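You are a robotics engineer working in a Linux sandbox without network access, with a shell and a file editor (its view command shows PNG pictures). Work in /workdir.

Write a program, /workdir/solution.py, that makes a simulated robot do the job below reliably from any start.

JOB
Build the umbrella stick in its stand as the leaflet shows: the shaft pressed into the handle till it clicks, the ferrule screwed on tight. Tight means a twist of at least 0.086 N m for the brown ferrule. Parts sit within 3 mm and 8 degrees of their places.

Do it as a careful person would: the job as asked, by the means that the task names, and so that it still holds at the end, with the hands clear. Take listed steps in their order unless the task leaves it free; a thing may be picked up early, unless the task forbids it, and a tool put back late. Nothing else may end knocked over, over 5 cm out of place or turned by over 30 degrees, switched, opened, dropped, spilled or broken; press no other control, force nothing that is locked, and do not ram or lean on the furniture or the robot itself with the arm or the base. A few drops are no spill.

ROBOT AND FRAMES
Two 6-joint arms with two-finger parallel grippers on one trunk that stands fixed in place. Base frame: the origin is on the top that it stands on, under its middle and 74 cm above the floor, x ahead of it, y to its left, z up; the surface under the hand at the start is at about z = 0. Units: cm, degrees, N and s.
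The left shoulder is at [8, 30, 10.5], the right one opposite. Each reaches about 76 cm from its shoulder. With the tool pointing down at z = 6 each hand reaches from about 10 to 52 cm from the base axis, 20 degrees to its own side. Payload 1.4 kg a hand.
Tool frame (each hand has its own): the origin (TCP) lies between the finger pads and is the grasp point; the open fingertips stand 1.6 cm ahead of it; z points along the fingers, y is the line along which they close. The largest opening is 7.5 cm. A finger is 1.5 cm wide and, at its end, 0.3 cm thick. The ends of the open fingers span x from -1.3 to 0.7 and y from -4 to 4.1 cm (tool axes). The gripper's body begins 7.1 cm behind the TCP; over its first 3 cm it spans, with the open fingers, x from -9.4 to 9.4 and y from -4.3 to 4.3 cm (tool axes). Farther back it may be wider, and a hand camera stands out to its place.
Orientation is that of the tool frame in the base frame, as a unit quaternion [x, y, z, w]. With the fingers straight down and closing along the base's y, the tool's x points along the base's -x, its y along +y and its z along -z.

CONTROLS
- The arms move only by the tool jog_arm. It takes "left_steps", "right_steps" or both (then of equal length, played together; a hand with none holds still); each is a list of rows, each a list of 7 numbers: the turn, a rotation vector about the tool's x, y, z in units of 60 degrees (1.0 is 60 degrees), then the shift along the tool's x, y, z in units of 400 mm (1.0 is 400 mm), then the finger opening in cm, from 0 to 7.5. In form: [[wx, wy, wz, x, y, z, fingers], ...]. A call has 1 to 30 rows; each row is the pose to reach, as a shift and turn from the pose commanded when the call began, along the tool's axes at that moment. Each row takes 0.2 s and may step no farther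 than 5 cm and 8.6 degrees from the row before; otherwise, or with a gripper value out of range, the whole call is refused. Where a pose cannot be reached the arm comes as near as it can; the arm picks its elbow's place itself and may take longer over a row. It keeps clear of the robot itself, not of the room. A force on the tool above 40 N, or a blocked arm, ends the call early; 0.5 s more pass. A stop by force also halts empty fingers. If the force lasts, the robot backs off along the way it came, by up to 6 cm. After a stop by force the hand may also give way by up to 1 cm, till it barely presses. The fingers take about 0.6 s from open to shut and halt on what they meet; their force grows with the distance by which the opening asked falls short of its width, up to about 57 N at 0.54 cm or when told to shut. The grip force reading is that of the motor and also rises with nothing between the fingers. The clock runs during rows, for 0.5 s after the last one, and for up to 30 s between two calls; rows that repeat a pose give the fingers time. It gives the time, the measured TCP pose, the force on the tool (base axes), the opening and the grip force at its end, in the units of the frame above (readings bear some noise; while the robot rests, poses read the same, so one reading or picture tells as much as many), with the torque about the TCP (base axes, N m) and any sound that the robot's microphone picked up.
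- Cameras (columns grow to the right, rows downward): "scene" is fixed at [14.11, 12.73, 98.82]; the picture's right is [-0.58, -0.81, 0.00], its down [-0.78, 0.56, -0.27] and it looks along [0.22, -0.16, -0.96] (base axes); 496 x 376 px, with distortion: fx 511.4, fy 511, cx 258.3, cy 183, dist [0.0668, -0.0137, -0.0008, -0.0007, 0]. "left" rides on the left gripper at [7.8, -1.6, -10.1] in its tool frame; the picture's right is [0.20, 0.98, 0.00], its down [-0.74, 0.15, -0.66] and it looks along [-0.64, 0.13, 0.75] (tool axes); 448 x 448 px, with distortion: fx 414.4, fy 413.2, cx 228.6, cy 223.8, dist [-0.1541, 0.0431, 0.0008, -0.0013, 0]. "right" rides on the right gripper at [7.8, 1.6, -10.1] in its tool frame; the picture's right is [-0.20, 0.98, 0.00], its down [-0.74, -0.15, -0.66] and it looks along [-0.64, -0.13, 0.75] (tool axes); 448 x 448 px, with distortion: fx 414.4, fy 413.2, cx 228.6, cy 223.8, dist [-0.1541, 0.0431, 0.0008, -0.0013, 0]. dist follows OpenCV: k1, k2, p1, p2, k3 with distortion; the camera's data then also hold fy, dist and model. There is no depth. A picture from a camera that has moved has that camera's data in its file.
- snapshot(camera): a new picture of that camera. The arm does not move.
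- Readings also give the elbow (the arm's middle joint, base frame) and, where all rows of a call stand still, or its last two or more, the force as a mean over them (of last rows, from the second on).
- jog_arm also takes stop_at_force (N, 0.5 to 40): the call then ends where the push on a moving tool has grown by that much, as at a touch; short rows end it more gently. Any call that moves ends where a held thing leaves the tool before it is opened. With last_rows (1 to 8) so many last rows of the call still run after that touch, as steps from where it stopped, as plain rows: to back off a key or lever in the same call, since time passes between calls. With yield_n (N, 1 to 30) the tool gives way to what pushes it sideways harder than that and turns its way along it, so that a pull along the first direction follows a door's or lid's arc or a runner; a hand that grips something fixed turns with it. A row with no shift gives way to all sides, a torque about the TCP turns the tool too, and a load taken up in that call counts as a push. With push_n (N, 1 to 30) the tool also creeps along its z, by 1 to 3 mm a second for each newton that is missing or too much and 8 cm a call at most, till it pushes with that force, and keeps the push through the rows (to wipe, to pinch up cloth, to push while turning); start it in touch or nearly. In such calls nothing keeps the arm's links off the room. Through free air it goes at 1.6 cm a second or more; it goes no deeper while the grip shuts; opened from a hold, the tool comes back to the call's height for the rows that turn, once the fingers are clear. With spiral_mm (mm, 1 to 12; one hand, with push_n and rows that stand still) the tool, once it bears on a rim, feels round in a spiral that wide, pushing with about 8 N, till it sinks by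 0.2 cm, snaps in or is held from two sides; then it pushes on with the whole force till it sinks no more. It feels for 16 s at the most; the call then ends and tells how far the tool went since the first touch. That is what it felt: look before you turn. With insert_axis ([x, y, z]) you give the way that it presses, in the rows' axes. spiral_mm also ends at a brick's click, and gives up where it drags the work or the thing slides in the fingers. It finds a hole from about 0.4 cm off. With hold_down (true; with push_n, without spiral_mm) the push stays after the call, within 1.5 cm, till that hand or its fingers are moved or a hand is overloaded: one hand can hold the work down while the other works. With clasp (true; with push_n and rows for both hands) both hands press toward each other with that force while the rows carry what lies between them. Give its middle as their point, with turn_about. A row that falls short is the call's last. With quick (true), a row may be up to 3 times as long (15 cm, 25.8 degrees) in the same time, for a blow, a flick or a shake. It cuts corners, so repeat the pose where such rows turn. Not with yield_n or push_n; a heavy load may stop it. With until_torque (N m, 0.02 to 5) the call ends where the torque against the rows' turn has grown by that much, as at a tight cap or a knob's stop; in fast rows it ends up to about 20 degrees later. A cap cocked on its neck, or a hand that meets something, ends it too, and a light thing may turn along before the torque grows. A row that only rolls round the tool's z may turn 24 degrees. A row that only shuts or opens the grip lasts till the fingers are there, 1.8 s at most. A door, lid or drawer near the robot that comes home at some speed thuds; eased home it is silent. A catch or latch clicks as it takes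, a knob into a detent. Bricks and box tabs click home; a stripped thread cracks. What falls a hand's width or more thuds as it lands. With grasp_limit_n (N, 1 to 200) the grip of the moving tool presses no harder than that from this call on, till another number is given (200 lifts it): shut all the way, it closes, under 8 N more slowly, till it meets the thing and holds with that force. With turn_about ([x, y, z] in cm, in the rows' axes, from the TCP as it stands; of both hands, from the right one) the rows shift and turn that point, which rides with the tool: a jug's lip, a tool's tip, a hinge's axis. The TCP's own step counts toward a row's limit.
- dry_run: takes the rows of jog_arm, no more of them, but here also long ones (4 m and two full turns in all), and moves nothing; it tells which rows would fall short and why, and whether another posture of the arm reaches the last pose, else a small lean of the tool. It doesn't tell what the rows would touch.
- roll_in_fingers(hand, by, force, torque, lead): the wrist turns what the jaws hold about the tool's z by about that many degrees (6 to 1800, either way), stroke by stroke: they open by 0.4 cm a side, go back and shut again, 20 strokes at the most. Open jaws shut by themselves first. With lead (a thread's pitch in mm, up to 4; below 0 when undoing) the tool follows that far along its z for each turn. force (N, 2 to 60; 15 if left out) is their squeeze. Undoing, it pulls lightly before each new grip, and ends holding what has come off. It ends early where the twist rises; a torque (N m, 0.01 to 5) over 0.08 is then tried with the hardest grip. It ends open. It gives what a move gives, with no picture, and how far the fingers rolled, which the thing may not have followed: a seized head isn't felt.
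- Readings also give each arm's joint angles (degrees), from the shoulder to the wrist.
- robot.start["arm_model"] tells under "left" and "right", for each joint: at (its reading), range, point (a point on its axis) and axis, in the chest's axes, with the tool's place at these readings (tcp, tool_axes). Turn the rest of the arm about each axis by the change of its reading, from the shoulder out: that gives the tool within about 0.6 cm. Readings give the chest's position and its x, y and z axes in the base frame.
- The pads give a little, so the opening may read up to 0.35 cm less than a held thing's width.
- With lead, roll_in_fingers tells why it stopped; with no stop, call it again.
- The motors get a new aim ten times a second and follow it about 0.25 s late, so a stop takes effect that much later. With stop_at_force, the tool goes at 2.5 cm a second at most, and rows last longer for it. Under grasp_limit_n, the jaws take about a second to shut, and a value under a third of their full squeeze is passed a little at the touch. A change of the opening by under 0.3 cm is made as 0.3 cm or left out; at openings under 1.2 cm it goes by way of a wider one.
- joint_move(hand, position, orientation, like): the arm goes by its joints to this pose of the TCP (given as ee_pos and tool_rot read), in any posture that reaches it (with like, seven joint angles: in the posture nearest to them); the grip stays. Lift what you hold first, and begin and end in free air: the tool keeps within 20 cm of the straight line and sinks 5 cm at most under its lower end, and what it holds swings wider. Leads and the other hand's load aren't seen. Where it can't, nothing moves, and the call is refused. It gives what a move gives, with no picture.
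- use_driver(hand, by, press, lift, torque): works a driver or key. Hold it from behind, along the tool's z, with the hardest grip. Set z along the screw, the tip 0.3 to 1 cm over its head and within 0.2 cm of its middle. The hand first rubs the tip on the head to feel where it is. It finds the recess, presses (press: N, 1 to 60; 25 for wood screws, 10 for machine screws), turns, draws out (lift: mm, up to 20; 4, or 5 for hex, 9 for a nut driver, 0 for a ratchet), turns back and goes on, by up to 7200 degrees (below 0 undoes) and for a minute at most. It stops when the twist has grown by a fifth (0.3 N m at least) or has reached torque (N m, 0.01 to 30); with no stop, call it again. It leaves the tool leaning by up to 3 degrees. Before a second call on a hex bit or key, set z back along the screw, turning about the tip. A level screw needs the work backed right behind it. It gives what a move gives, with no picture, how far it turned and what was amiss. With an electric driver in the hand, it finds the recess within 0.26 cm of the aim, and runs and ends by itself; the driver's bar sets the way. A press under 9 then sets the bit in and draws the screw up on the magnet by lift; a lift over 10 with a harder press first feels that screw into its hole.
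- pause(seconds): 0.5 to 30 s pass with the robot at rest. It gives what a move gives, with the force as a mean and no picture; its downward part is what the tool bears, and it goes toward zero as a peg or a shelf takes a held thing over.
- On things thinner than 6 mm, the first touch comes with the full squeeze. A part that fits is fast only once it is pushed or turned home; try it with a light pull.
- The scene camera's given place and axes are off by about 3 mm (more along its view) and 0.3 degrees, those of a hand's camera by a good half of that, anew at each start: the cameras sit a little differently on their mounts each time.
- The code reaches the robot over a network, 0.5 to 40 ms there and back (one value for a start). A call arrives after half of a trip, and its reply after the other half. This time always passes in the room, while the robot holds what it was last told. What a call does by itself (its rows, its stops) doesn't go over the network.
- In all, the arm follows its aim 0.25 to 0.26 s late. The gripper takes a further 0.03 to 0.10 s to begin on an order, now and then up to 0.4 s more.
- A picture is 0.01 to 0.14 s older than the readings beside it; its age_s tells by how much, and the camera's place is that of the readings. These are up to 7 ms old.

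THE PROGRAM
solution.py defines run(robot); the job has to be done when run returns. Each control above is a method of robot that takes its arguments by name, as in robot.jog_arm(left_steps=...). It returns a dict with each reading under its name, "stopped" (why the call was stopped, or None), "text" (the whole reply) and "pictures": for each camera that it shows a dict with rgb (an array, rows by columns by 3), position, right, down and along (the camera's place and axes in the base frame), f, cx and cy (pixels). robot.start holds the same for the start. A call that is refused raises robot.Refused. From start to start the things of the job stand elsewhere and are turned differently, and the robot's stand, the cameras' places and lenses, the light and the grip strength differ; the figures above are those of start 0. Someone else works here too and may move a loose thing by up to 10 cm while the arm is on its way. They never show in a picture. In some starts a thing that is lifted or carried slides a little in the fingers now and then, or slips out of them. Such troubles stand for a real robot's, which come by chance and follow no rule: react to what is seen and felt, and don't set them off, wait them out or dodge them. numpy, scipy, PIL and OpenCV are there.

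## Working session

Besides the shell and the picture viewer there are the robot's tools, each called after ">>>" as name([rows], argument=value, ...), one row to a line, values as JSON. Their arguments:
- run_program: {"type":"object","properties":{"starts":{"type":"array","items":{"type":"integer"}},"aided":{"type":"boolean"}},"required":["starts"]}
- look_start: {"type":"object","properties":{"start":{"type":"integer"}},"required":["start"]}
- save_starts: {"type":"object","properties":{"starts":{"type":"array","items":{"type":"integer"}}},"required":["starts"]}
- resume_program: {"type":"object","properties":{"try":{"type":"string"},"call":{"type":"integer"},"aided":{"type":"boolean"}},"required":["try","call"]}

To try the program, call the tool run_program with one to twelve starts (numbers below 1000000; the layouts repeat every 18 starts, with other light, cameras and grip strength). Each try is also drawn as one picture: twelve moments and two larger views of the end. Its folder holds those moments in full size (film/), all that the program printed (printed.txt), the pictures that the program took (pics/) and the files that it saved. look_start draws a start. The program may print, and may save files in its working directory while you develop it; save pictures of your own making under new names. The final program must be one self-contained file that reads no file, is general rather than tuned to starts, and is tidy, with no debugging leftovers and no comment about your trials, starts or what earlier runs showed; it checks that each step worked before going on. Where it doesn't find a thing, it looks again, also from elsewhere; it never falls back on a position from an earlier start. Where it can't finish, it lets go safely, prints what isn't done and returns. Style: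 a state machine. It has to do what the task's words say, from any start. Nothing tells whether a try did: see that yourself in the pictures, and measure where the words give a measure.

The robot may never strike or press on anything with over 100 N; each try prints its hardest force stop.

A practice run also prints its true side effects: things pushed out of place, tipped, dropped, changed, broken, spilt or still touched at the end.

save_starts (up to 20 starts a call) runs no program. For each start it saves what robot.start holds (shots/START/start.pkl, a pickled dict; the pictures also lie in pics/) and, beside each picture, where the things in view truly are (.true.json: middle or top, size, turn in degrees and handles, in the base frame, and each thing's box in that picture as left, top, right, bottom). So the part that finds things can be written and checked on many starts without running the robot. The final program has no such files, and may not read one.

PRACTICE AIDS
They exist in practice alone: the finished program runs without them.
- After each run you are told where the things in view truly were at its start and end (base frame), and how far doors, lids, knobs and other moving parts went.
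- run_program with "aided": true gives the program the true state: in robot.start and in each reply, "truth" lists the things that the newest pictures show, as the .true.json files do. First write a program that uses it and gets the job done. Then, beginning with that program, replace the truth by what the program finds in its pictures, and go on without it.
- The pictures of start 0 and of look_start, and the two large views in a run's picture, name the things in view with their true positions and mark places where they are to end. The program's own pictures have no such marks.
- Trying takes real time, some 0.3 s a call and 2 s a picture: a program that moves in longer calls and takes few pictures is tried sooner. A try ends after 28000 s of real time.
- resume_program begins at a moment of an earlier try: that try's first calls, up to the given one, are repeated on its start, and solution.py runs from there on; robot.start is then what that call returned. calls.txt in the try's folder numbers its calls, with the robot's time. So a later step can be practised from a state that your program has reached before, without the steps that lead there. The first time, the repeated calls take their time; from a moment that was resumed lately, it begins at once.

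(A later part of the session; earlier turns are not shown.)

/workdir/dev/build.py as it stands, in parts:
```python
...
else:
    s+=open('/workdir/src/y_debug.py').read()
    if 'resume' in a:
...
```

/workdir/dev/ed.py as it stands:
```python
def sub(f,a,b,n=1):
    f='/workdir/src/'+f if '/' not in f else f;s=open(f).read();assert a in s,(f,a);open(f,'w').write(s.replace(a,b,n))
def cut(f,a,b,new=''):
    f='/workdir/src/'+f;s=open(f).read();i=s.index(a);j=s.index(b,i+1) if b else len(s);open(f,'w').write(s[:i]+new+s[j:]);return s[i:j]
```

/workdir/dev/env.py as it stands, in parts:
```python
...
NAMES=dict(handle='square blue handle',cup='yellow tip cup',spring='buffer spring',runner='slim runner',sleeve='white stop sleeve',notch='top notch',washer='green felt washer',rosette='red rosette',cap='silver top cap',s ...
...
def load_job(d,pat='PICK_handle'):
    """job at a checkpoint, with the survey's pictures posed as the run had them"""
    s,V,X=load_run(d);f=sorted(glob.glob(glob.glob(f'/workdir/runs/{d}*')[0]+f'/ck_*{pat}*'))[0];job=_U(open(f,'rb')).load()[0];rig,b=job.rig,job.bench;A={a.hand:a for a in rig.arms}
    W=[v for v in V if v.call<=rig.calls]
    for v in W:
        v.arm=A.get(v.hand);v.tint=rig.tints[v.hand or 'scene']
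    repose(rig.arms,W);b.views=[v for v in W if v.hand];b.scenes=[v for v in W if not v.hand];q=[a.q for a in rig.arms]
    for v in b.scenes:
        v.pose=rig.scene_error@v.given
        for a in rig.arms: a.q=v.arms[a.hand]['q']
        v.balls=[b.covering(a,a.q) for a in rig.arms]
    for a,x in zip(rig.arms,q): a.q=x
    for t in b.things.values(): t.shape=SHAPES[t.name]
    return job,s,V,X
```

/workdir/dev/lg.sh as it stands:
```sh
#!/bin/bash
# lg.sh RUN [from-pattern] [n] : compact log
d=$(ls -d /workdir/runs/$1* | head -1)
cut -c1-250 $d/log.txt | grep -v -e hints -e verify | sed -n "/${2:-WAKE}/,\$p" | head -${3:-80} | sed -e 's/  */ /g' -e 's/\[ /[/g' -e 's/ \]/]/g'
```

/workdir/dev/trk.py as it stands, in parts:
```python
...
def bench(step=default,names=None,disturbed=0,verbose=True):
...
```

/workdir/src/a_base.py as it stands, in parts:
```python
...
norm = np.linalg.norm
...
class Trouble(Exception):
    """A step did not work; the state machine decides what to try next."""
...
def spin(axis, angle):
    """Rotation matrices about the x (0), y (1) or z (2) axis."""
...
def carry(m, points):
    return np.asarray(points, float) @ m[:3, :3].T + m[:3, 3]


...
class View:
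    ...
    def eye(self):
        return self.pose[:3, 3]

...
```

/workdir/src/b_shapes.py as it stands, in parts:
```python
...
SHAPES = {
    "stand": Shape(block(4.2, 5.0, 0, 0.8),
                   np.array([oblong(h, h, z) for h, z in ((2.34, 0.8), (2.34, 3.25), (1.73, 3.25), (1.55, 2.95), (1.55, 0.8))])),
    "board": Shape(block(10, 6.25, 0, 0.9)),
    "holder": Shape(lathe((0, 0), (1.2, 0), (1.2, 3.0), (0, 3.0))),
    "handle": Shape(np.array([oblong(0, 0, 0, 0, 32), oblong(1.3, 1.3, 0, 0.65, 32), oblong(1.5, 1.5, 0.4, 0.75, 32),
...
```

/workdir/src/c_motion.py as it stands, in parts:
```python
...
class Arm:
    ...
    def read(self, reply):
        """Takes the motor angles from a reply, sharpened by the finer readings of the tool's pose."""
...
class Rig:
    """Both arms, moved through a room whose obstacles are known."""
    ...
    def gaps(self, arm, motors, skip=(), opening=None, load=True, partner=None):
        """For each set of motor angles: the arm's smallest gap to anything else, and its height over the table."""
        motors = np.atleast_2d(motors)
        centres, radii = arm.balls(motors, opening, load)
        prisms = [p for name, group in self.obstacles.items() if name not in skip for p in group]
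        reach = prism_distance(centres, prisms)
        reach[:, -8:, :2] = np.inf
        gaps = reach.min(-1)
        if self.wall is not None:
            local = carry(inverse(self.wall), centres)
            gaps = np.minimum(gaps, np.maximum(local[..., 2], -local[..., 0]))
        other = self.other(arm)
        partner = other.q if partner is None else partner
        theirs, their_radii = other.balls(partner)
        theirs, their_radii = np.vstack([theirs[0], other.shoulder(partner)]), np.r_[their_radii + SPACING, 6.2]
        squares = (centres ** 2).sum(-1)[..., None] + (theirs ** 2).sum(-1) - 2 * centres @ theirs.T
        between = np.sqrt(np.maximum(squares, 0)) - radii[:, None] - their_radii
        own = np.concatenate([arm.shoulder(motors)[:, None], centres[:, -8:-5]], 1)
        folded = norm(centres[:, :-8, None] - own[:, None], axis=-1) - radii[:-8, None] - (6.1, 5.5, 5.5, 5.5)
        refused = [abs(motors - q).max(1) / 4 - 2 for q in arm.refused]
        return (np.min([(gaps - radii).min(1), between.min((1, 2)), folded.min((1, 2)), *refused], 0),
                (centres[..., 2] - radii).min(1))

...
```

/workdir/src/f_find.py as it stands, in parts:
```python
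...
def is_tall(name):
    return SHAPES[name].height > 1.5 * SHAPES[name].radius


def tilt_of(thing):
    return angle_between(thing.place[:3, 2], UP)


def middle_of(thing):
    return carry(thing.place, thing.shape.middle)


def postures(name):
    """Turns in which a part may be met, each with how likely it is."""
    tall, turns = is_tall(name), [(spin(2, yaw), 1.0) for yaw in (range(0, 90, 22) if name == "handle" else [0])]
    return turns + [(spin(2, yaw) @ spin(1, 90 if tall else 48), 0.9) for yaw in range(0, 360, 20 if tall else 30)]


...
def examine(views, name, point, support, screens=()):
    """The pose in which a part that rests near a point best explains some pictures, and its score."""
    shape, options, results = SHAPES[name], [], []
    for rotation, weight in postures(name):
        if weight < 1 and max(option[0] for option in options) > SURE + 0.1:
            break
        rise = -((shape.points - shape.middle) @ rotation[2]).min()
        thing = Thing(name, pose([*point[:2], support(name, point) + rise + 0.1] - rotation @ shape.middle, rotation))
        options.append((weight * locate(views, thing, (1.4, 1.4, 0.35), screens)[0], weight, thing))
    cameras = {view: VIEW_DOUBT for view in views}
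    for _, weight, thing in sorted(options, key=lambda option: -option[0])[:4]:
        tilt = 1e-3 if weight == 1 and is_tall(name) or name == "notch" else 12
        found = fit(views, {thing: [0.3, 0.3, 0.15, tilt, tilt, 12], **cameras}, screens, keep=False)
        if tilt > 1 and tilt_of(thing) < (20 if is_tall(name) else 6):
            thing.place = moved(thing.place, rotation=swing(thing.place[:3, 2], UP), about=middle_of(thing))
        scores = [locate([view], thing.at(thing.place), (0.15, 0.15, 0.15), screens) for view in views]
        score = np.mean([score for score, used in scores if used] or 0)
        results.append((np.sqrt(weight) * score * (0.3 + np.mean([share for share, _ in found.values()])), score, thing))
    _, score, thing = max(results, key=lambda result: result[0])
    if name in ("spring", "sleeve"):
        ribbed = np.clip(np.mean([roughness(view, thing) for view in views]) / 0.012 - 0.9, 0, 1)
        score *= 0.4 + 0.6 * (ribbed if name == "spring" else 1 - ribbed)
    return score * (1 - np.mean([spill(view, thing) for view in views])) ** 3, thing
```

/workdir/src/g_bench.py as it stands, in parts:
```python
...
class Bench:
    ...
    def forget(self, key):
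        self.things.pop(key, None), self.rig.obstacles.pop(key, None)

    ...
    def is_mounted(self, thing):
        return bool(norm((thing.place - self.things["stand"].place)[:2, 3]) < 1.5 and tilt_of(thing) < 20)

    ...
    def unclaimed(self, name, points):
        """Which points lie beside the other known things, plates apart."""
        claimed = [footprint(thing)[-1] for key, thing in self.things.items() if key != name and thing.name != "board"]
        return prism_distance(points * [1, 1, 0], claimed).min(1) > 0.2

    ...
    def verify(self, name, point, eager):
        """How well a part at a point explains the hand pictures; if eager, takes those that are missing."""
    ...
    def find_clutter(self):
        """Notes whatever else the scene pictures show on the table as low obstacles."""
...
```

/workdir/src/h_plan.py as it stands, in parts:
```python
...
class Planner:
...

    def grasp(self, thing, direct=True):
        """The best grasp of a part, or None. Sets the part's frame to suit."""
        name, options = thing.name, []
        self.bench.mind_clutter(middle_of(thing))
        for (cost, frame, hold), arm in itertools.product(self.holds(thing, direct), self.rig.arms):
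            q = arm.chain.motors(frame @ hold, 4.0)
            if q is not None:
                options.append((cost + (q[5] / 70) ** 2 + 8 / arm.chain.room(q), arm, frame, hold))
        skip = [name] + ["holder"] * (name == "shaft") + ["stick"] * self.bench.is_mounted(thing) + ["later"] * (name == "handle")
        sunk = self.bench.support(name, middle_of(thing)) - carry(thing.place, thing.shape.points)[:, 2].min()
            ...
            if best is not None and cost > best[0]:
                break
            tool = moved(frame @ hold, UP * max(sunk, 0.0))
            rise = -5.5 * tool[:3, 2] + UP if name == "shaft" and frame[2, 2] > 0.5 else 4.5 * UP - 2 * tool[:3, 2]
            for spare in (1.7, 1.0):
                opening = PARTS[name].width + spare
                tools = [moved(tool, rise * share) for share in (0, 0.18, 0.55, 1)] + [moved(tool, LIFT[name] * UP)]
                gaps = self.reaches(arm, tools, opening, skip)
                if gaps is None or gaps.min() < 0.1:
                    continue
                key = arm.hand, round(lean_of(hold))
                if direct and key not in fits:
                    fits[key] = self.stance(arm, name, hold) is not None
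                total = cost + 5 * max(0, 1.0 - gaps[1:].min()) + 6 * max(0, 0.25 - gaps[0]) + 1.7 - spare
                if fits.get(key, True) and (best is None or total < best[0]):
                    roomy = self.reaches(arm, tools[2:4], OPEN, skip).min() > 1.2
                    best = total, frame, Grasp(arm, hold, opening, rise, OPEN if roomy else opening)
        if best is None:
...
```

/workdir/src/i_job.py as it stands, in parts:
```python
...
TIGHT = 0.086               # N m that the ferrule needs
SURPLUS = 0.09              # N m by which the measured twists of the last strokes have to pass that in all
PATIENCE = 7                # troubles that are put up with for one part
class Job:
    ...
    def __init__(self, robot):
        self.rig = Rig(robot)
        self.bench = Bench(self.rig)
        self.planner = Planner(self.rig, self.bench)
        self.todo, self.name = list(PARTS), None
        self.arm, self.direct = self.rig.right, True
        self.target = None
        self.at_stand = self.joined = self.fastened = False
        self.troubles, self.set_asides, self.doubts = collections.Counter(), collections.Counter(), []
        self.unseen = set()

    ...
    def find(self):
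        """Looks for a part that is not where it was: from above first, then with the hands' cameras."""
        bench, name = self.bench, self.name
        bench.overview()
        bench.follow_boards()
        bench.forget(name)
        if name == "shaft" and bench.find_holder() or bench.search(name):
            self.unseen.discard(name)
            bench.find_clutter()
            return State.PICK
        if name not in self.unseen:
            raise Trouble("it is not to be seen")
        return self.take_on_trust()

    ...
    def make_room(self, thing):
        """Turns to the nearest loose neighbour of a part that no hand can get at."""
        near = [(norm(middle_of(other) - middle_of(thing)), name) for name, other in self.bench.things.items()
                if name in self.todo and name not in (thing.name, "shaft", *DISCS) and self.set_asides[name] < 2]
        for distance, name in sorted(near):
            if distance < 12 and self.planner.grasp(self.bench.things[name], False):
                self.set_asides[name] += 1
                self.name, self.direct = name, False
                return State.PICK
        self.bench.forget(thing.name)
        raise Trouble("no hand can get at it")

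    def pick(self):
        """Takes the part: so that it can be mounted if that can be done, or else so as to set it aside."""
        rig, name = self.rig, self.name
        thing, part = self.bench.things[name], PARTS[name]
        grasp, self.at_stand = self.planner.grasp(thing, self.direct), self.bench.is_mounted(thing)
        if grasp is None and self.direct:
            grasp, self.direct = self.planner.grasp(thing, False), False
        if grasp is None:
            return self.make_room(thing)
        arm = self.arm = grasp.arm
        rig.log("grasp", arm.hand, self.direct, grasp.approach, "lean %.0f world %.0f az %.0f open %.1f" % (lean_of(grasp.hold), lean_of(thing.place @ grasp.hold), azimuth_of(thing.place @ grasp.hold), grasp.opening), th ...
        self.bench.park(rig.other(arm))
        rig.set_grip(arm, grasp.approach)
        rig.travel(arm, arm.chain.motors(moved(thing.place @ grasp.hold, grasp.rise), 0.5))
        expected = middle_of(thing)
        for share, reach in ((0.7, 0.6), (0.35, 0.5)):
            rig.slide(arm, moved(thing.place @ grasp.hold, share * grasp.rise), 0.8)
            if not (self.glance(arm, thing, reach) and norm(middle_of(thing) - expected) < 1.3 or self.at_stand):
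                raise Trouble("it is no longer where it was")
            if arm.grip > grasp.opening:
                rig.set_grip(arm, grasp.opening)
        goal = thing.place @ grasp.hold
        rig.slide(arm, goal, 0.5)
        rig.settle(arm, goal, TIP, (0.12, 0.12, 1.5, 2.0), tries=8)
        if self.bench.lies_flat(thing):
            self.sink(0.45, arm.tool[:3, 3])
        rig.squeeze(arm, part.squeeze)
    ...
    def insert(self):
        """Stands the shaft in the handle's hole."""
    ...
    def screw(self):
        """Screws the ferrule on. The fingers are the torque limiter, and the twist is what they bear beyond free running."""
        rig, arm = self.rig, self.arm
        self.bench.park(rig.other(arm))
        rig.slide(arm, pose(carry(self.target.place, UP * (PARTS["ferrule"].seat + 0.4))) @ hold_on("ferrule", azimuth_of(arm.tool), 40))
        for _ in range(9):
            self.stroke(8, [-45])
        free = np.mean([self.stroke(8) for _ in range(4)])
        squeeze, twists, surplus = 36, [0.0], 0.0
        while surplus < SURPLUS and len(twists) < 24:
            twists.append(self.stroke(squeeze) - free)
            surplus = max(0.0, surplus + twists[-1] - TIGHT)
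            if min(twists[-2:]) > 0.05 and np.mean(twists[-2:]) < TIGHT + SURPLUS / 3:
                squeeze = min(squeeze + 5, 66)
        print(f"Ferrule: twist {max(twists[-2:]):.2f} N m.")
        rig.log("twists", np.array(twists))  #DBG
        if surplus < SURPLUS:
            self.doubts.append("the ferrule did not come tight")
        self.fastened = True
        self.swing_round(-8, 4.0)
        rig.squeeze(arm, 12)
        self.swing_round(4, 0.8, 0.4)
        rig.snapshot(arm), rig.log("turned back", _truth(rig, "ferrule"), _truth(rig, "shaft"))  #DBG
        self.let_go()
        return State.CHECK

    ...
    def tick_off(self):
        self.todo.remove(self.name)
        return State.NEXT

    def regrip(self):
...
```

```bash
cd /workdir && sed -n 78,383p src/g_bench.py
```

```text
                if key != name and thing.name != "board" and norm((thing.place[:3, 3] - point)[:2]) < 9]

    def open_table(self, points, margin=0.0):
        """Which points lie in front of the leaflets and beside the robot."""
        free = prism_distance(points * [1, 1, 0], self.rig.obstacles["robot"]).min(1) > margin
        if self.rig.wall is not None:
            local = carry(inverse(self.rig.wall), points * [1, 1, 0])
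            free &= (local[:, 2] > margin) | (local[:, 0] < 2)
        return free

    def unclaimed(self, name, points):
        """Which points lie beside the other known things, plates apart."""
        claimed = [footprint(thing)[-1] for key, thing in self.things.items() if key != name and thing.name != "board"]
        return prism_distance(points * [1, 1, 0], claimed).min(1) > 0.2

    # -- looking

    def parked(self, arm, place=PARKING[0]):
        x, y, z, azimuth, lean = place
        return arm.chain.motors(pose([x, -arm.chain.side * y, z], leaning(arm.chain.side * azimuth, lean)))

    def is_parked(self, arm):
        return abs(arm.q - self.parked(arm)).max() < 4

    def park(self, arm, place=PARKING[0]):
        self.rig.travel(arm, self.parked(arm, place))

    def covering(self, arm, motors):
        """Balls that cover an arm with room to spare."""
        centres, radii = arm.balls(motors)
        radii[-5:] += (1.0, 2.5, 1.5, 0.5, 0.0)
        return np.vstack([centres[0], arm.chain.base + np.outer([-8, -3, 3], UP)]), np.r_[radii + 0.5, 4.5, 5, 6]

    def scene(self):
        view = self.rig.snapshot()
        view.balls = [self.covering(arm, arm.q) for arm in self.rig.arms] + [MAST]
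        return view

    def overview(self, *earlier):
        """Scene pictures that together show as much of the table as can be; what was seen before no longer counts."""
        for arm in self.rig.arms:
            self.park(arm)
        self.views, self.scenes, self.tried = [], [self.scene(), *earlier], []
        grid = np.mgrid[12:52:2, -26:35:2, 0:1].reshape(3, -1).T
        for (k, arm), place in itertools.product(enumerate(self.rig.arms), PARKING[1:]):
            first = self.scenes[0]
            unseen = grid[shadowed(first, grid, first.balls[k]) & ~np.any([in_sight(view, grid) for view in self.scenes], 0)]
            if np.sum(~shadowed(first, unseen, self.covering(arm, self.parked(arm, place)))) > 15:
                self.park(arm, place)
                self.scenes.append(self.scene())
        for arm in self.rig.arms:
            self.park(arm)

    def tour(self, arm, stops):
        """Hand pictures from some tool poses, each raised as far as the room demands."""
        rig, side, views = self.rig, arm.chain.side, []
        self.park(rig.other(arm))
        for x, y, z, azimuth, lean, bank, roll in stops:
            rotation = spin(2, side * azimuth) @ spin(0, side * bank) @ spin(1, 180 - lean) @ spin(2, side * roll)
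            for lift in (0, 4, 8, 12):
                goal = arm.chain.motors(pose([x, -side * y, z + lift], rotation @ spin(1, -1.5 * lift)))
                if goal is not None and rig.clearance(arm, goal, TRAVEL_FLOOR) > 2 and rig.go(arm, goal):
                    views.append(rig.snapshot(arm))
                    break
        return views

    def vantage(self, arm, point, bearing, lean, distance, partner=None, screens=(), margin=2.0):
        """Motor angles that give a camera a free sight of a point, near a wished bearing, lean and distance."""
        options = np.mgrid[-90:91:15, 0:61:12, 0:10:3, -18:10:9].reshape(4, -1).T
        costs = np.sum(((options - (0, lean, 0, -9)) / (25, 20, 4, 14)) ** 2, 1)
        quads = [carry(thing.place, thing.shape.quads) for thing in screens]
        for (swerve, tilt, extra, dip), cost in zip(options[np.argsort(costs)], np.sort(costs)[:700]):
            camera = pose(rotation=leaning(bearing + swerve, tilt)) @ arm.mount
            eye = point - (distance + extra) * camera[:3, :3] @ spin(0, -dip)[:, 2]
            goal = arm.chain.motors(pose(eye - camera[:3, 3], leaning(bearing + swerve, tilt)), 3.0)
            if (goal is not None and self.rig.clearance(arm, goal, 4.0, partner=partner) > margin
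                    and not (quads and blocked(eye, point[None], np.concatenate(quads))[0])):
                return cost, goal
        return np.inf, None

    def sightings(self, point, count=3):
        """The stored hand pictures that show a point best, from different sides."""
        ring = point + circle(1.5, 0, 6)
        views = [view for view in self.views if norm(view.eye - point) < 38 and view.eye[2] > 0.4 * norm(view.eye - point)
                 and in_sight(view, ring).all()]
        chosen = []
        for view in sorted(views, key=lambda view: norm(view.eye - point)):
            if all(angle_between(view.eye - point, other.eye - point) > 18 for other in chosen):
                chosen.append(view)
        return chosen[:count]

    def look(self, point, distance=22.0, lean=5):
        """Takes one more hand picture of a point, from a new side."""
        taken = [heading(point - view.eye) for view in self.sightings(point, 9)]
        taken += [bearing for spot, bearing in self.tried if norm(spot - point) < 3]
        options = []
        for arm in self.rig.arms:
            radial = heading(point - arm.chain.base)
            for bearing in radial + np.array([0, -50, 50]):
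                if all(abs(wrap(bearing - other)) > 30 for other in taken):
                    cost, goal = self.vantage(arm, point, bearing, lean, distance, self.parked(self.rig.other(arm)))
                    options.append((cost + 2 * self.is_parked(arm) + abs(bearing - radial) / 50, goal, arm, bearing))
        _, goal, arm, bearing = min(options, key=lambda option: option[0], default=[None] * 4)
        if goal is not None:
            self.tried.append((point, bearing))
            self.park(self.rig.other(arm))
            if self.rig.go(arm, goal):
                self.views.append(self.rig.snapshot(arm))
        return goal is not None

    # -- finding

    def find_fixture(self, key, views):
        """Finds the stand or a peg board in some pictures, away from the other fixtures. Returns a score with it."""
        others = [self.things[other].place[:2, 3] for other in ("stand", *BOARDS) if other != key and other in self.things]

        def allowed(points):
            apart = [norm(points[:, :2] - point, axis=1) > 9 for point in others]
            return np.all([points[:, 0] < 50, abs(points[:, 1]) < 32, self.open_table(points, 3.0), *apart], 0)

        score, thing = find_plate(views, key.split()[0], allowed)
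        self.rig.log("fixture", key, round(score, 2), thing.place[:3, 3], round(heading(thing.place[:3, 0])), len(views))  #DBG
        fit(views, {thing: [1, 1, 1e-3, 1e-3, 1e-3, 5]})
        return score, thing

    def scout(self):
        """Hand pictures of the table from high up, taken with the arms roughly calibrated."""
        tours = [self.tour(arm, stops) for arm in self.rig.arms for stops in (TOUR, SCOUTING)]
        views = [view for tour in tours for view in tour]
        adjust_arms(self.rig.arms, views, match_views(views))
        return tours[1] + tours[3]

    def find_fixtures(self, thorough):
        """Finds the stand and the boards from above; where that leaves a doubt, the hands look from high up as well."""
        self.rig.tints["scene"], scouting = table_tint(self.scenes), []
        for view in self.scenes:
            view.tint = self.rig.tints["scene"]
        for key in ("stand", *BOARDS):
            options = [self.find_fixture(key, self.scenes)]
            if thorough or options[0][0] < SURE:
                scouting = scouting or self.scout()
                options.append(self.find_fixture(key, scouting))
            score, thing = max(options, key=lambda option: option[0])
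            if score < 0.42:
                raise Trouble(f"the {thing.name} is not to be seen")
            self.note(key, thing)

    def follow_boards(self):
        """Notes where a board that was moved lies now, and moves along what it carries."""
        for key in BOARDS:
            before, (score, now) = self.things[key].place, self.find_fixture(key, self.scenes)
            shift, angle = now.place[:3, 3] - before[:3, 3], wrap(heading(now.place[:3, 0]) - heading(before[:3, 0]), 180)
            if score > 0.75 and (norm(shift) > 0.7 or abs(angle) > 4):
                change = moved(before, shift, spin(2, angle)) @ inverse(before)
                for name, thing in list(self.things.items()):
                    if np.all(abs(carry(inverse(before), thing.place[:3, 3])[:2]) < (10, 6.25)):
                        self.note(name, thing.at(change @ thing.place))

    def calibrate(self):
        """Learns where the hands and cameras truly are. The shaft may stand anywhere on a board meanwhile."""
        rig, fixtures = self.rig, list(self.things.values())
        rig.obstacles["shaft"] = [prism(board.place, (6.5, 3), 1.0, 18.6) for board in self.boards]
        for arm in rig.arms:
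            self.views += self.tour(arm, TOUR)
            for fixture in fixtures:
                point = middle_of(fixture)
                if rig.go(arm, self.vantage(arm, point, heading(point - arm.chain.base), 5, 25)[1]):
                    self.views.append(rig.snapshot(arm))
        spots = adjust_arms(rig.arms, self.views, match_views(self.views))
        for arm in rig.arms:
            own = [view for view in self.views if view.arm is arm]
            rig.tints[arm.hand] = table_tint(own) * [1, 1, 0]
            for view in own:
                view.tint = rig.tints[arm.hand]
        change = level_arms(rig.arms, self.views, fixtures)
        rig.log("calibrated", len(self.views), len(spots), [arm.chain.offset for arm in rig.arms], turn_of(change[:3, :3]), [f.place[:2, 3] for f in fixtures])  #DBG
        scores = [locate(self.views, f.at(f.place), (0.2, 0.2, 0.2), charting=edge_chart)[0] for f in fixtures]
        if min(scores) < 0.4 or norm(turn_of(change[:3, :3])) > 4:
            raise Trouble("the hands' cameras do not agree with the picture from above")
        rig.wall = find_leaflet(carry(change, spots), rig.random)
        for key, fixture in list(self.things.items()):
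            self.note(key, fixture)
        view, given = self.scenes[0], self.scenes[0].pose
        fit([view], {view: [0.5, 0.5, 0.5, 0.4, 0.4, 1.5], **{Thing(f.name, f.place): 1e-3 for f in fixtures}},
            spreads=(6, 4, 3, 2, 1.4, 1))
        rig.scene_error = view.pose @ inverse(given) @ rig.scene_error
        for other in self.scenes:
            other.pose = view.pose

    def find_holder(self):
        """Finds the peg in which the shaft stands; returns whether there is one."""
        def standing(point, views):
            holder, shaft = Thing("holder", pose(point)), Thing("shaft", pose(point))
            scores = [locate(views, holder, (0.4, 0.4, 0.2), (), edge_chart)[0]]
            scores += [locate(views, shaft, (reach, reach, 0), [holder], charting)[0]
                       for reach, charting in ((0.4, colour_chart), (0.2, edge_chart))]
            return np.cbrt(np.prod(scores)), shaft

        pegs = np.vstack([carry(board.place, PEGS) for board in self.boards])
        hints = [standing(peg, [view for view in self.views if norm(view.eye - peg) < 48] + self.scenes)[0] for peg in pegs]
        self.rig.log("holder", np.sort(hints)[::-1][:4])  #DBG
        for peg in pegs[np.argsort(hints)[:-5:-1]]:
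            while len(self.sightings(peg + 3 * UP)) < 2 and self.look(peg + 3 * UP, 24):
                pass
            score, shaft = standing(peg, self.sightings(peg + 3 * UP))
            self.rig.log("holder", peg, score.round(2), shaft.place[:3, 3] - peg)  #DBG
            if score > 0.34:
                self.note("holder", Thing("holder", pose(peg)))
                self.note("shaft", shaft)
                return True
        return False

    def hints(self, name, pictures):
        """Places where pictures hint at a part, the likeliest first."""
        found = []
        for view in pictures:
            def allowed(points):
                return self.open_table(points) & self.unclaimed(name, points) & in_sight(view, points)

            found += hunt(view, name, allowed, self.support, 3 if view.arm else 7)
        distinct = []
        for score, thing in sorted(found, key=lambda option: -option[0]):
            if score > 0.12 and all(norm(middle_of(thing) - point) > 2 for _, point in distinct):
                distinct.append((score, middle_of(thing)))
        return distinct

    def verify(self, name, point, eager):
        """How well a part at a point explains the hand pictures; if eager, takes those that are missing."""
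        for _ in range(3):
            if len(self.sightings(point)) >= 2 or not eager or not self.look(point):
                break
        views = self.sightings(point)
        if not views:
            return 0.0, None
        score, thing = examine(views, name, point, self.support, self.screens(name, point))
        self.rig.log("  verify", name, point, len(views), round(score, 2), middle_of(thing), thing.place[:3, 2])  #DBG
        if not self.unclaimed(name, middle_of(thing)[None])[0]:
            score *= 0.6
        if name == "handle" and score > LIKENESS[name] and tilt_of(thing) > 20:
            self.find_hole(thing)
        return score, thing

    def find_hole(self, handle):
        """Looks at an end of the handle, and turns its frame over if the hole is at the other end than was thought."""
        over = handle.place @ pose(2 * handle.shape.middle, spin(0, 180))
        ends = [place @ pose(2 * handle.shape.middle) for place in (handle.place, over)]
        for _ in range(5):
            options = [(angle_between(view.eye - end[:3, 3], end[:3, 2]), k, view) for k, end in enumerate(ends)
                       for view in self.views if norm(view.eye - end[:3, 3]) < 40 and in_sight(view, carry(end, circle(1, 0, 8))).all()]
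            angle, k, view = min(options, key=lambda option: option[0], default=(90, 0, None))
            if angle < 68:
                seen = handle.at(handle.place)
                locate([view], seen, (0.6, 0.6, 0.6))
                face = moved(ends[k], seen.place[:3, 3] - handle.place[:3, 3])
                light = [sample(shades(view), view.project(carry(face, circle(radius, 0))))[:, 2] for radius in (0.1, 0.3, 0.5, 0.9)]
                self.rig.log("hole", k, angle, np.median(light[3]) - np.min(light[:3]))  #DBG
                if (np.median(light[3]) - np.min(light[:3]) > 0.3) == (k == 1):
                    handle.place = over
                return
            self.look(middle_of(handle), 24, 30)

    def find(self, name, pictures, known=0.0):
        """Looks for a part wherever some pictures hint at it, and notes it if it beats a known score. Returns the score."""
        hints, best, where = self.hints(name, pictures)[:7], known, None
        self.rig.log("hints", name, [(round(float(s), 2), p[:2].round(0)) for s, p in hints])  #DBG
        for likelihood, point in hints:
            if likelihood < 0.9 * best * hints[0][0]:
                break
            score, thing = self.verify(name, point, best < SURE + 0.1)
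            if score > best:
                best, where = score, thing
        if where is not None and len(self.sightings(middle_of(where))) < 2:
            best, where = self.verify(name, middle_of(where), True)
        if best <= max(known, LIKENESS[name]):
            return known
        self.note(name, where)
        return best

    def search(self, name, tour=()):
        """Looks for a part from above, in earlier hand pictures, then patch by patch, till it is plainly found."""
        score, plain = self.find(name, self.scenes), LIKENESS[name] + 0.1
        if score < plain and tour:
            score = self.find(name, tour, score)
        for x, y in PATCHES:
            if score < plain and self.look(np.array([x, y, 1.0]), 30):
                score = self.find(name, self.views[-1:], score)
        return score > 0

    def find_clutter(self):
        """Notes whatever else the scene pictures show on the table as low obstacles."""
        (x0, y0), (x1, y1) = WORK_AREA
        grid = np.mgrid[x0:x1:1.5, y0:y1:1.5, 1:2].reshape(3, -1).T
        known = [p for thing in self.things.values() for p in footprint(thing)]
        grid = grid[self.open_table(grid, 1.0) & (prism_distance(grid * [1, 1, 0], known).min(1) > 1.5)]
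        taken = np.zeros(len(grid), bool)
        for view in self.scenes:
            pixels, mask = view.project(grid), np.ones((view.height, view.width), np.uint8)
            for thing in self.things.values():
                cv2.fillConvexPoly(mask, cv2.convexHull(view.project(carry(thing.place, thing.shape.points)).astype(np.int32)), 0)
            wood = sample(cv2.blur(layers(view, "table")[..., 3], (3, 3)), pixels)
            taken |= (wood < 0.35) & (sample(cv2.erode(mask, np.ones((7, 7))), pixels) > 0) & in_sight(view, grid)
        self.clutter = grid[taken & (prism_distance(grid * [1, 1, 0], self.rig.obstacles["robot"]).min(1) > 3)]

    def mind_clutter(self, point):
        near = self.clutter[norm(self.clutter - point, axis=1) < 16]
        self.rig.obstacles["clutter"] = [prism(pose(cell), radius=1.3, top=2.8) for cell in near]
```

```bash
cd /workdir && python - <<'E'
import sys;sys.path.insert(0,'dev')
from ed import sub
sub('i_job.py','''        self.todo.remove(self.name)
''','''        self.todo.remove(self.name)
        self.bench.forget(self.name)
''')
sub('c_motion.py','abs(motors - q).max(1) / 4 - 2 for q','abs(motors - q).max(1) / 8 for q')
sub('f_find.py','''    return turns + [(spin(2, yaw) @ spin(1, 90 if tall else 48), 0.9) for yaw in range(0, 360, 20 if tall else 30)]''',
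'''    turns += [(spin(2, yaw) @ spin(1, 90 if tall else 48), 0.9) for yaw in range(0, 360, 20 if tall else 30)]
    return turns + [(np.eye(3), 0.75)] * (not tall)''')
sub('f_find.py','tilt = 1e-3 if weight == 1 and is_tall(name) or name == "notch" else 12','tilt = 1e-3 if weight == 1 or name == "notch" else 12')
sub('h_plan.py','''    def grasp(self, thing, direct=True):
        """The best grasp of a part, or None. Sets the part's frame to suit."""''','''    def grasp(self, thing, direct=True, least=0.1):
        """The best grasp of a part that leaves a least gap, or None. Sets the part's frame to suit."""''')
sub('h_plan.py','''                if gaps is None or gaps.min() < 0.1:
                    continue''','''                if gaps is None or gaps.min() < least:
                    continue''')
sub('i_job.py','''        grasp, self.at_stand = self.planner.grasp(thing, self.direct), self.bench.is_mounted(thing)
        if grasp is None and self.direct:
            grasp, self.direct = self.planner.grasp(thing, False), False
''','''        least, self.at_stand = max(0.1 - 0.2 * self.cramped[name], -0.5), self.bench.is_mounted(thing)
        grasp = self.planner.grasp(thing, self.direct, least)
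        if grasp is None and self.direct:
            grasp, self.direct = self.planner.grasp(thing, False, least), False
''')
sub('i_job.py','''        self.bench.forget(thing.name)
        raise Trouble("no hand can get at it")''','''        self.bench.forget(thing.name)
        self.cramped[thing.name] += 1
        raise Trouble("no hand can get at it")''')
sub('i_job.py','''        self.troubles, self.set_asides, self.doubts = collections.Counter(), collections.Counter(), []
        self.unseen = set()''','''        self.troubles, self.set_asides, self.cramped = (collections.Counter() for _ in range(3))
        self.unseen, self.doubts = set(), []''')
sub('i_job.py','''            self.unseen.discard(name)
            bench.find_clutter()
''','''            self.unseen.discard(name)
            self.direct = name == self.todo[0]
            bench.find_clutter()
''')
sub('y_debug.py','''    if AT:''','''    job.__dict__.setdefault("cramped", collections.Counter())
    if AT:''')
E
cat > /tmp/tilt.py <<'E'
exec(open('/workdir/dev/env.py').read())
import re
from multiprocessing import Pool
Rig.log=lambda *a:None
def one(run):
    try: job,s,V,X=load_job(run,'PICK_handle')
    except Exception as e: return run,str(e)
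    b=job.bench;out=[];T={t['name']:t for t in s['truth']}
    for n in('cap','washer','rosette','cup','notch'):
        if n not in b.things: continue
        old=b.things[n];sc,t=b.verify(n,middle_of(old),False)
        if t is None: continue
        if tilt_of(t)>2 or tilt_of(old)>2 or sc<.55: out.append('%s old %.0f new %.0f true %s sc %.2f'%(n,tilt_of(old),tilt_of(t),T.get(NAMES[n],{}).get('tilt'),sc))
    return run,out
R=['022_start70','026_start221','028_start318']+[os.path.basename(d) for d in sorted(glob.glob('runs/030*')+glob.glob('runs/029*'))]
for r in Pool(2).imap(one,R): print(*r)
E
OMP_NUM_THREADS=1 python /tmp/tilt.py 2>&1 | head -40
```

```text
022_start70 ['cap old 9 new 0 true 0 sc 0.73']
026_start221 ['cap old 8 new 0 true None sc 0.67']
028_start318 ['washer old 22 new 0 true 0 sc 0.90']
029_start329 []
029_start330 []
029_start331 []
029_start332 []
029_start333 []
029_start334 []
029_start335 []
029_start336 []
029_start337 ['cap old 0 new 0 true 0 sc 0.47']
029_start338 ['notch old 48 new 48 true 50 sc 0.67']
029_start339 []
029_start340 []
030_start335 []
030_start341 []
030_start342 []
030_start343 []
030_start344 []
030_start345 ['cap old 9 new 0 true 0 sc 0.61']
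030_start346 []
030_start347 []
030_start348 []
030_start349 []
030_start350 ['cap old 11 new 0 true 0 sc 0.69']
030_start351 []
```

```bash
cd /workdir && grep -h "twists" runs/030*/log.txt | cut -c1-150; grep -h "stroke" runs/030_start347/log.txt | cut -c1-170 | tail -8; grep -h "heard\|sound" runs/030*/log.txt | sed 's/.*\(heard[^]]*\).*/\1/' | sort | uniq -c;  bash dev/lg.sh 030_start346 "== PICK spring" 60 | grep -v "REPLY None" | cut -c1-170 | head -40
```

```text
[760 1255s] twists [0.   0.   0.02 0.03 0.11 0.12 0.16]
[705 1156s] twists [0.   0.01 0.03 0.02 0.16 0.17]
[739 1202s] twists [ 0.   -0.01  0.    0.02  0.16  0.17]
[764 1286s] twists [ 0.   -0.01 -0.03 -0.02  0.13  0.13  0.12]
[854 1524s] twists [ 0.   -0.   -0.01 -0.    0.12  0.11  0.12]
[744 1243s] twists [ 0.   -0.01  0.   -0.01  0.1   0.11  0.11  0.3 ]
[723 1187s] twists [ 0.   -0.01 -0.03  0.02  0.12  0.11  0.13]
[835 1354s] twists [ 0.   -0.01  0.01  0.    0.14  0.18]
[756 1242s] twists [ 0.   -0.    0.01  0.02  0.14  0.12  0.15]
[680 1119s] stroke 8 [0.1  0.12 0.09 0.1 ] 0.105 10.4 <35.7 4.3 22.0 t2 y-52> <35.4 4.4 12.6 t2 y-117>
[689 1137s] stroke 36 [0.09 0.09 0.08 0.1 ] 0.089 30.1 <35.7 4.2 22.0 t2 y-141> <35.4 4.3 12.6 t2 y-117>
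[698 1154s] stroke 36 [0.09 0.08 0.1  0.13] 0.102 30.3 <35.7 4.2 21.9 t2 y129> <35.4 4.3 12.6 t2 y-117>
[707 1172s] stroke 36 [0.08 0.1  0.08 0.09] 0.088 29.7 <35.9 4.1 21.9 t3 y40> <35.5 4.3 12.6 t3 y-117>
[716 1189s] stroke 36 [0.13 0.21 0.21 0.23] 0.196 29.8 <35.1 4.4 21.9 t0 y-8> <35.0 4.5 12.6 t0 y-122>
[725 1207s] stroke 36 [0.22 0.24 0.15 0.25] 0.212 30.3 <35.1 4.5 21.9 t0 y-15> <35.0 4.5 12.6 t0 y-122>
[734 1224s] stroke 41 [0.19 0.16 0.23 0.27] 0.211 36.0 <35.0 4.5 21.9 t0 y-22> <35.0 4.5 12.6 t0 y-123>
[743 1242s] stroke 46 [0.36 0.5  0.35 0.38] 0.398 50.8 <35.2 4.6 21.9 t1 y-54> <35.1 4.5 12.6 t1 y-129>
     11 heard: snap'
      1 heard: thud', 'stopped in row 5 (left hand): the held thing left the tool; the commanded pose is now the measured one'
[76 188s] == PICK spring
[76 188s] grasp right False 7.5 lean 75 world 1 az -4 open 2.2 [35.2 -0.48 0.89]
[80 203s] glance 0 0.0 [0.12 0.07 0.04] [0.02 0.09 -0.57] <13.3 16.7 1.3 t0 y123>
[80 203s] TROUBLE it is no longer where it was 
[80 203s] == RECOVER spring
[82 206s] == FIND spring
[84 212s] fixture board 1 0.93 [34. -11. 0.] 0 1
[84 212s] fixture board 2 0.87 [40.53 21.27 0.] 174 1
[99 251s] == PICK spring
[99 251s] == PICK runner
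[99 251s] grasp right False 7.5 lean 15 world 15 az 50 open 4.0 [35.15 0.01 0.71]
[104 265s] glance 1 0.65 [-0.04 0.03 -0.01] [0. -0. 0.21] <35.9 0.6 3.0 t0 y163>
[107 269s] glance 2 0.69 [-0.01 0.03 0.01] [0. -0. 0.45] <35.9 0.6 3.0 t0 y163>
[116 279s] gripped 2.19 6.6
[118 283s] lifted 3 2.19 0.73 <35.8 0.7 7.7 t0 y163>
[118 283s] == SET_ASIDE runner
[118 283s] resting place [18. -6. 0.] [-0. -0. 1.] 14.957215227162212
[127 302s] == NEXT runner
[127 302s] == PICK handle
[127 302s] grasp right True 7.5 lean 38 world 38 az 37 open 4.7 [48.55 -16.04 -0.15]
[131 311s] glance 4 0.88 [-0.11 0.23 0.04] [0. -0. -0.34] <49.2 -15.2 2.8 t0 y-52>
[134 314s] glance 5 0.55 [-0.01 0.02 0.01] [0. -0. -0.75] <49.2 -15.2 2.8 t0 y-52>
[140 322s] gripped 2.94 22.4
[142 325s] lifted 6 2.94 0.65 <49.1 -15.2 7.1 t1 y-52>
[142 325s] == SEAT handle
[146 334s] measure 7 [0.34 0.61 0.61 0.43 0.47 0.37 0.36 0.35 0.36] held [-0.06 0.05 -0.21] -0.2 target [-0.1 0.09 -0.04] [-0.4 0.3] rel [0.2 -0.21 5.67] tilt 0.4 <35.2 4
[149 337s] measure 8 [0.61 0.62 0.55 0.43 0.44 0.37 0.4 0.31 0.32] held [0.06 0. -0.07] -0.1 target [-0.01 -0.07 0.03] [-0.3 -0.2] rel [0.19 -0.15 3.96] tilt 0.5 <35.1 4.
[149 337s] settle 0 2.4
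[152 339s] measure 9 [0.65 0.59 0.54 0.4 0.41 0.34 0.28 0.29 0.31] held [0.02 -0.01 -0.01] 0.0 target [-0.01 -0.04 0.01] [-0.2 -0.2] rel [0.02 0.05 3.5] tilt 0.3 <35.0 4.
[153 341s] sank 1.1 dq [-0.03 1.3 0.02 -0.16 -0.01 0.01] [-2.2 -1.8 0.8]
[155 341s] measure 10 [0.66 0.6 0.55] held [0.1 0.02 -0.08] 0.3 target [0. -0.1 0.06] [-0.2 -0.] rel [-0.06 -0.05 2.5] tilt 1.5 <34.9 4.5 5.3 t1 y4>
[155 341s] enter 0 depth 0.75 beside 0.08
[156 344s] lowered 0.91 for 0.77 [0.02 -0.07]
[158 348s] == CHECK handle
[160 348s] on stand 0.8 [0.67 0.65] 11 <35.0 4.5 3.6 t0 y4> <35.0 4.5 3.6 t0 y4>
[160 348s] == NEXT handle
[160 348s] == PICK shaft
[160 348s] grasp left True 7.5 lean 57 world 57 az 0 open 2.5 [47.15 23.53 0.9]
[165 360s] glance 12 0.6 [0. 0.01 -0.07] [0. 0. -1.5] <47.6 24.3 9.7 t0 y-94>
[168 364s] glance 13 0.54 [-0.03 -0.02 0.19] [0. -0. 0.52] <47.6 24.3 9.7 t0 y-94>
```

```bash
cd /workdir && grep -n "spring\|runner" runs/030_start346/log.txt | grep "hints\|verify\|== \|TROUBLE" | cut -c1-210 | head -60; sed -n 1,44p src/g_bench.py
```

```text
21:[64 156s] hints runner [(0.71, array([35., -0.])), (0.49, array([19.,  1.])), (0.24, array([52., 18.])), (0.23, array([ 48., -17.])), (0.18, array([ 47., -15.])), (0.13, array([50., 44.]))]
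22:[64 156s]   verify runner [35.03 -0.04  3.  ] 3 0.69 [35.15  0.01  2.91] [-0.  0.  1.]
23:[68 167s]   verify runner [18.91  1.16  2.2 ] 2 0.28 [18.14  0.54  1.27] [ 0.8   0.59 -0.12]
30:[76 188s] hints spring [(0.62, array([13., 16.])), (0.59, array([37., -1.])), (0.36, array([57., 31.])), (0.29, array([ 3., 44.])), (0.16, array([ 48., -15.]))]
31:[76 188s]   verify spring [12.75 16.49  1.3 ] 2 0.52 [12.6  16.41  1.13] [ 0. -0.  1.]
32:[76 188s]   verify spring [36.89 -0.9   2.1 ] 3 0.72 [36.45 -0.57  1.24] [-0.96  0.07 -0.27]
34:[76 188s] == PICK spring
38:[80 203s] == RECOVER spring
39:[82 206s] == FIND spring
42:[84 212s] hints spring [(0.6, array([13., 16.])), (0.58, array([37., -1.])), (0.36, array([57., 31.])), (0.15, array([ 47., -15.]))]
43:[88 224s]   verify spring [12.75 16.49  1.3 ] 2 0.52 [12.58 16.44  1.12] [ 0. -0.  1.]
44:[92 232s]   verify spring [36.89 -0.9   2.1 ] 2 0.59 [36.58 -0.59  1.36] [ 1.   -0.03  0.05]
45:[97 245s]   verify spring [56.71 30.7   1.3 ] 2 0.0 [56.38 31.47  0.51] [ 0.06  1.   -0.02]
46:[99 251s]   verify spring [36.58 -0.59  1.36] 2 0.52 [36.86 -0.08  1.25] [ 1.   -0.06 -0.08]
47:[99 251s] == PICK spring
48:[99 251s] == PICK runner
54:[118 283s] == SET_ASIDE runner
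56:[127 302s]   verify runner [18.  -6.   2.2] 2 0.68 [17.97 -6.19  2.02] [-0.  0.  1.]
57:[127 302s] == NEXT runner
133:[274 510s] == PICK spring
135:[274 510s] == RECOVER spring
136:[277 520s] == FIND spring
139:[279 524s] hints spring [(0.6, array([13., 16.])), (0.52, array([37.,  8.])), (0.28, array([43.,  8.])), (0.14, array([ 32., -32.]))]
140:[283 538s]   verify spring [12.75 16.49  1.3 ] 2 0.44 [12.51 16.    1.49] [-0.  0.  1.]
141:[289 561s]   verify spring [37.11  8.02  1.4 ] 2 0.29 [36.92  8.51  1.22] [ 1.   -0.03 -0.01]
142:[293 569s]   verify spring [43.1   8.25  1.3 ] 2 0.0 [44.5   9.14  0.76] [-0.96  0.26  0.09]
143:[295 576s] hints spring [(0.59, array([10., -3.])), (0.26, array([-1., -7.])), (0.17, array([ 33., -34.]))]
144:[297 580s]   verify spring [ 9.79 -2.98  1.3 ] 2 0.29 [ 9.83 -3.2   1.23] [-0.  0.  1.]
145:[301 596s]   verify spring [-0.72 -7.4   0.6 ] 2 0.18 [-1.18 -5.3   0.66] [-0.5  -0.83 -0.25]
146:[303 601s] hints spring [(0.55, array([54., 24.])), (0.37, array([19., -5.])), (0.36, array([38.,  4.]))]
147:[308 613s]   verify spring [53.95 24.03  0.6 ] 2 0.16 [55.09 24.19  0.59] [1.   0.03 0.04]
148:[308 613s]   verify spring [18.52 -4.9   1.3 ] 2 0.01 [17.85 -5.83  1.58] [-0.  0.  1.]
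149:[310 622s]   verify spring [38.32  4.33  2.1 ] 2 0.1 [36.8   5.71  1.49] [ 0.94 -0.34  0.05]
150:[312 627s] hints spring [(0.51, array([34.,  1.])), (0.34, array([50., -6.]))]
151:[312 627s]   verify spring [34.13  0.73  2.1 ] 3 0.31 [34.62 -0.24  0.99] [-1.    0.01 -0.06]
152:[315 637s]   verify spring [49.65 -6.13  1.3 ] 2 0.03 [51.05 -7.01  1.52] [0. 0. 1.]
153:[317 642s] hints spring [(0.23, array([49., 46.])), (0.21, array([52., 46.]))]
154:[323 657s]   verify spring [49.39 46.46  0.6 ] 2 0.09 [48.82 47.8   0.61] [-0.35  0.86  0.37]
155:[323 657s]   verify spring [51.74 46.24  0.6 ] 2 0.08 [52.3  46.65  1.07] [ 0.99 -0.07  0.12]
156:[325 664s] hints spring [(0.3, array([38.,  4.]))]
157:[325 664s]   verify spring [37.91  4.4   1.4 ] 3 0.23 [36.86  5.97  1.42] [-0.92 -0.05  0.4 ]
158:[327 670s] hints spring [(0.71, array([13., 17.])), (0.4, array([39.,  5.]))]
159:[327 670s]   verify spring [12.84 16.57  1.3 ] 3 0.5 [12.68 16.48  1.27] [0. 0. 1.]
160:[327 670s]   verify spring [39.36  4.97  1.3 ] 3 0.19 [37.89  6.28  0.64] [ 0.02  1.   -0.07]
161:[327 670s] == PICK spring
167:[339 700s] == SET_ASIDE spring
169:[348 719s]   verify spring [20.  10.   1.3] 2 0.6 [19.95  9.94  1.03] [-0. -0.  1.]
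170:[348 719s] == NEXT spring
171:[348 719s] == PICK spring
177:[360 739s] == THREAD spring
198:[396 793s] == CHECK spring
200:[398 793s] == NEXT spring
201:[398 793s] == PICK runner
207:[411 816s] == THREAD runner
226:[449 866s] == CHECK runner
228:[451 866s] == NEXT runner


# ------------------------------------------------------------------------ what lies on the table

PEGS = np.array([(x, y, 0.9) for x in (-6.5, 0, 6.5) for y in (-3, 3)])
BOARDS = ("board 1", "board 2")
DISCS = ("washer", "rosette", "cap")
SEARCH_ORDER = ("handle", "rosette", "washer", "cup", "ferrule", "cap", "runner", "notch", "sleeve", "spring")
LIKENESS = collections.defaultdict(lambda: 0.35, handle=0.25, ferrule=0.22)      # score from which a part counts as found

# Where the tool waits out of the scene camera's sight: x, y toward its own side, z, azimuth inward, lean.
PARKING = [(22, 44, 26, -42, 30), (34, -8, 27, 40, 45), (10, 66, 27, -86, 48)]
# Where it goes for the pictures that calibrate it: x, y toward its own side, z, azimuth inward, lean, bank, roll.
TOUR = [(30, 20, 27, 35, 40, 0, 0), (40, 16, 26, 10, 45, 22, -10), (42, 4, 27, 5, 48, -15, 15),
        (33, -3, 26, 10, 38, 10, 0), (36, 7, 15, 20, 20, -18, -12), (40, 12, 13, 40, 35, 15, 12),
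        (27, 3, 15, 5, 15, 0, 0), (26, 10, 22, 0, 30, -20, 0), (38, 0, 17, 35, 45, 0, -15)]
# Likewise for pictures of the table from high up.
SCOUTING = [(x, y, 27, azimuth, lean, 0, 112) for x, y, azimuth, lean in (
    (26, 20, 20, 35), (26, 12, 60, 25), (26, 4, 60, 25), (20, -4, 60, 35), (26, -12, 60, 35))]
PATCHES = [(x, y) for y, way in ((0, 1), (16, -1), (30, 1), (-16, -1), (-30, 1)) for x in (14, 30, 44)[::way]]
MAST = np.linspace((0, 0, 7), (-19, 0, 55), 20), np.full(20, 2.6)       # balls that cover the trunk's mast


def footprint(thing):
    """The upright obstacles that cover a thing."""
    place, points = thing.place, carry(thing.place, thing.shape.points)
    top = points[:, 2].max()
    if thing.name == "stand":
        return [prism(place, (4.2, 5.0), top=0.9), prism(place, (2.34, 2.34), top=top)]
    if thing.name == "board":
        return [prism(place, (10, 6.25), top=top)] + [prism(pose(p), radius=0.4, top=2.2) for p in carry(place, PEGS)]
    centre, size, yaw = cv2.minAreaRect(points[:, :2].astype(np.float32))
    radius = min(size) / 2 * (1.0 if place[2, 2] > 0.7 and thing.name != "handle" else 0.4)
    return [prism(pose([*centre, 0], spin(2, yaw)), np.array(size) / 2 - radius, radius, top)]


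class Bench:
    """The things on the table, and the looking that keeps this knowledge fresh."""

    def __init__(self, rig):
        self.rig = rig
        self.things, self.views, self.scenes, self.tried = {}, [], [], []
        self.clutter = np.zeros((0, 3))
```

```bash
cd /workdir && python - <<'E'
import sys;sys.path.insert(0,'dev')
from ed import sub
sub('g_bench.py','''        if not self.unclaimed(name, middle_of(thing)[None])[0]:
            score *= 0.6
''','''        if not self.unclaimed(name, carry(thing.place, np.outer([0.3, 1, 1.7], thing.shape.middle))).all():
            score *= 0.6
        score *= 0.8 ** sum(norm(spot - middle_of(thing)) < 1.5 for spot in self.misses[name])
''')
sub('g_bench.py','''        self.clutter = np.zeros((0, 3))

''','''        self.clutter = np.zeros((0, 3))
        self.misses = collections.defaultdict(list)         # where a hand came for a part and did not see it

''')
sub('i_job.py','''                raise Trouble("it is no longer where it was")''','''                self.bench.misses[name].append(expected)
                raise Trouble("it is not where it was seen")''')
sub('i_job.py','SURPLUS = 0.09 ','SURPLUS = 0.07 ')
sub('i_job.py','TIGHT + SURPLUS / 3','TIGHT + SURPLUS / 5')
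sub('y_debug.py','''    if AT:''','''    job.bench.__dict__.setdefault("misses", collections.defaultdict(list))
    if AT:''')
sub('../dev/env.py','''    for t in b.things.values(): t.shape=SHAPES[t.name]
''','''    for t in b.things.values(): t.shape=SHAPES[t.name]
    b.__dict__.setdefault("misses", collections.defaultdict(list))
''')
E
cat > /tmp/t346.py <<'E'
exec(open('/workdir/dev/env.py').read())
job,s,V,X=load_job('030_start346','PICK_spring');b=job.bench
print(b.verify('spring',np.array([36.89,-.9,2.1]),False)[0])
E
OMP_NUM_THREADS=1 python /tmp/t346.py; python dev/build.py
```

```text
  verify spring [36.89 -0.9   2.1 ] 3 0.71 [36.37 -0.58  1.26] [-0.96  0.06 -0.26]
Traceback (most recent call last):
  File "<stdin>", line 21, in <module>
  File "/workdir/dev/ed.py", line 2, in sub
    f='/workdir/src/'+f if '/' not in f else f;s=open(f).read();assert a in s,(f,a);open(f,'w').write(s.replace(a,b,n))
                                                 ~~~~^^^
FileNotFoundError: [Errno 2] No such file or directory: '../dev/env.py'
Traceback (most recent call last):
  File "/tmp/t346.py", line 3, in <module>
    print(b.verify('spring',np.array([36.89,-.9,2.1]),False)[0])
          ~~~~~~~~^^^^^^^^^^^^^^^^^^^^^^^^^^^^^^^^^^^^^^^^^^
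  File "/workdir/src/g_bench.py", line 317, in verify
    score *= 0.8 ** sum(norm(spot - middle_of(thing)) < 1.5 for spot in self.misses[name])
                                                                        ^^^^^^^^^^^
AttributeError: 'Bench' object has no attribute 'misses'
```

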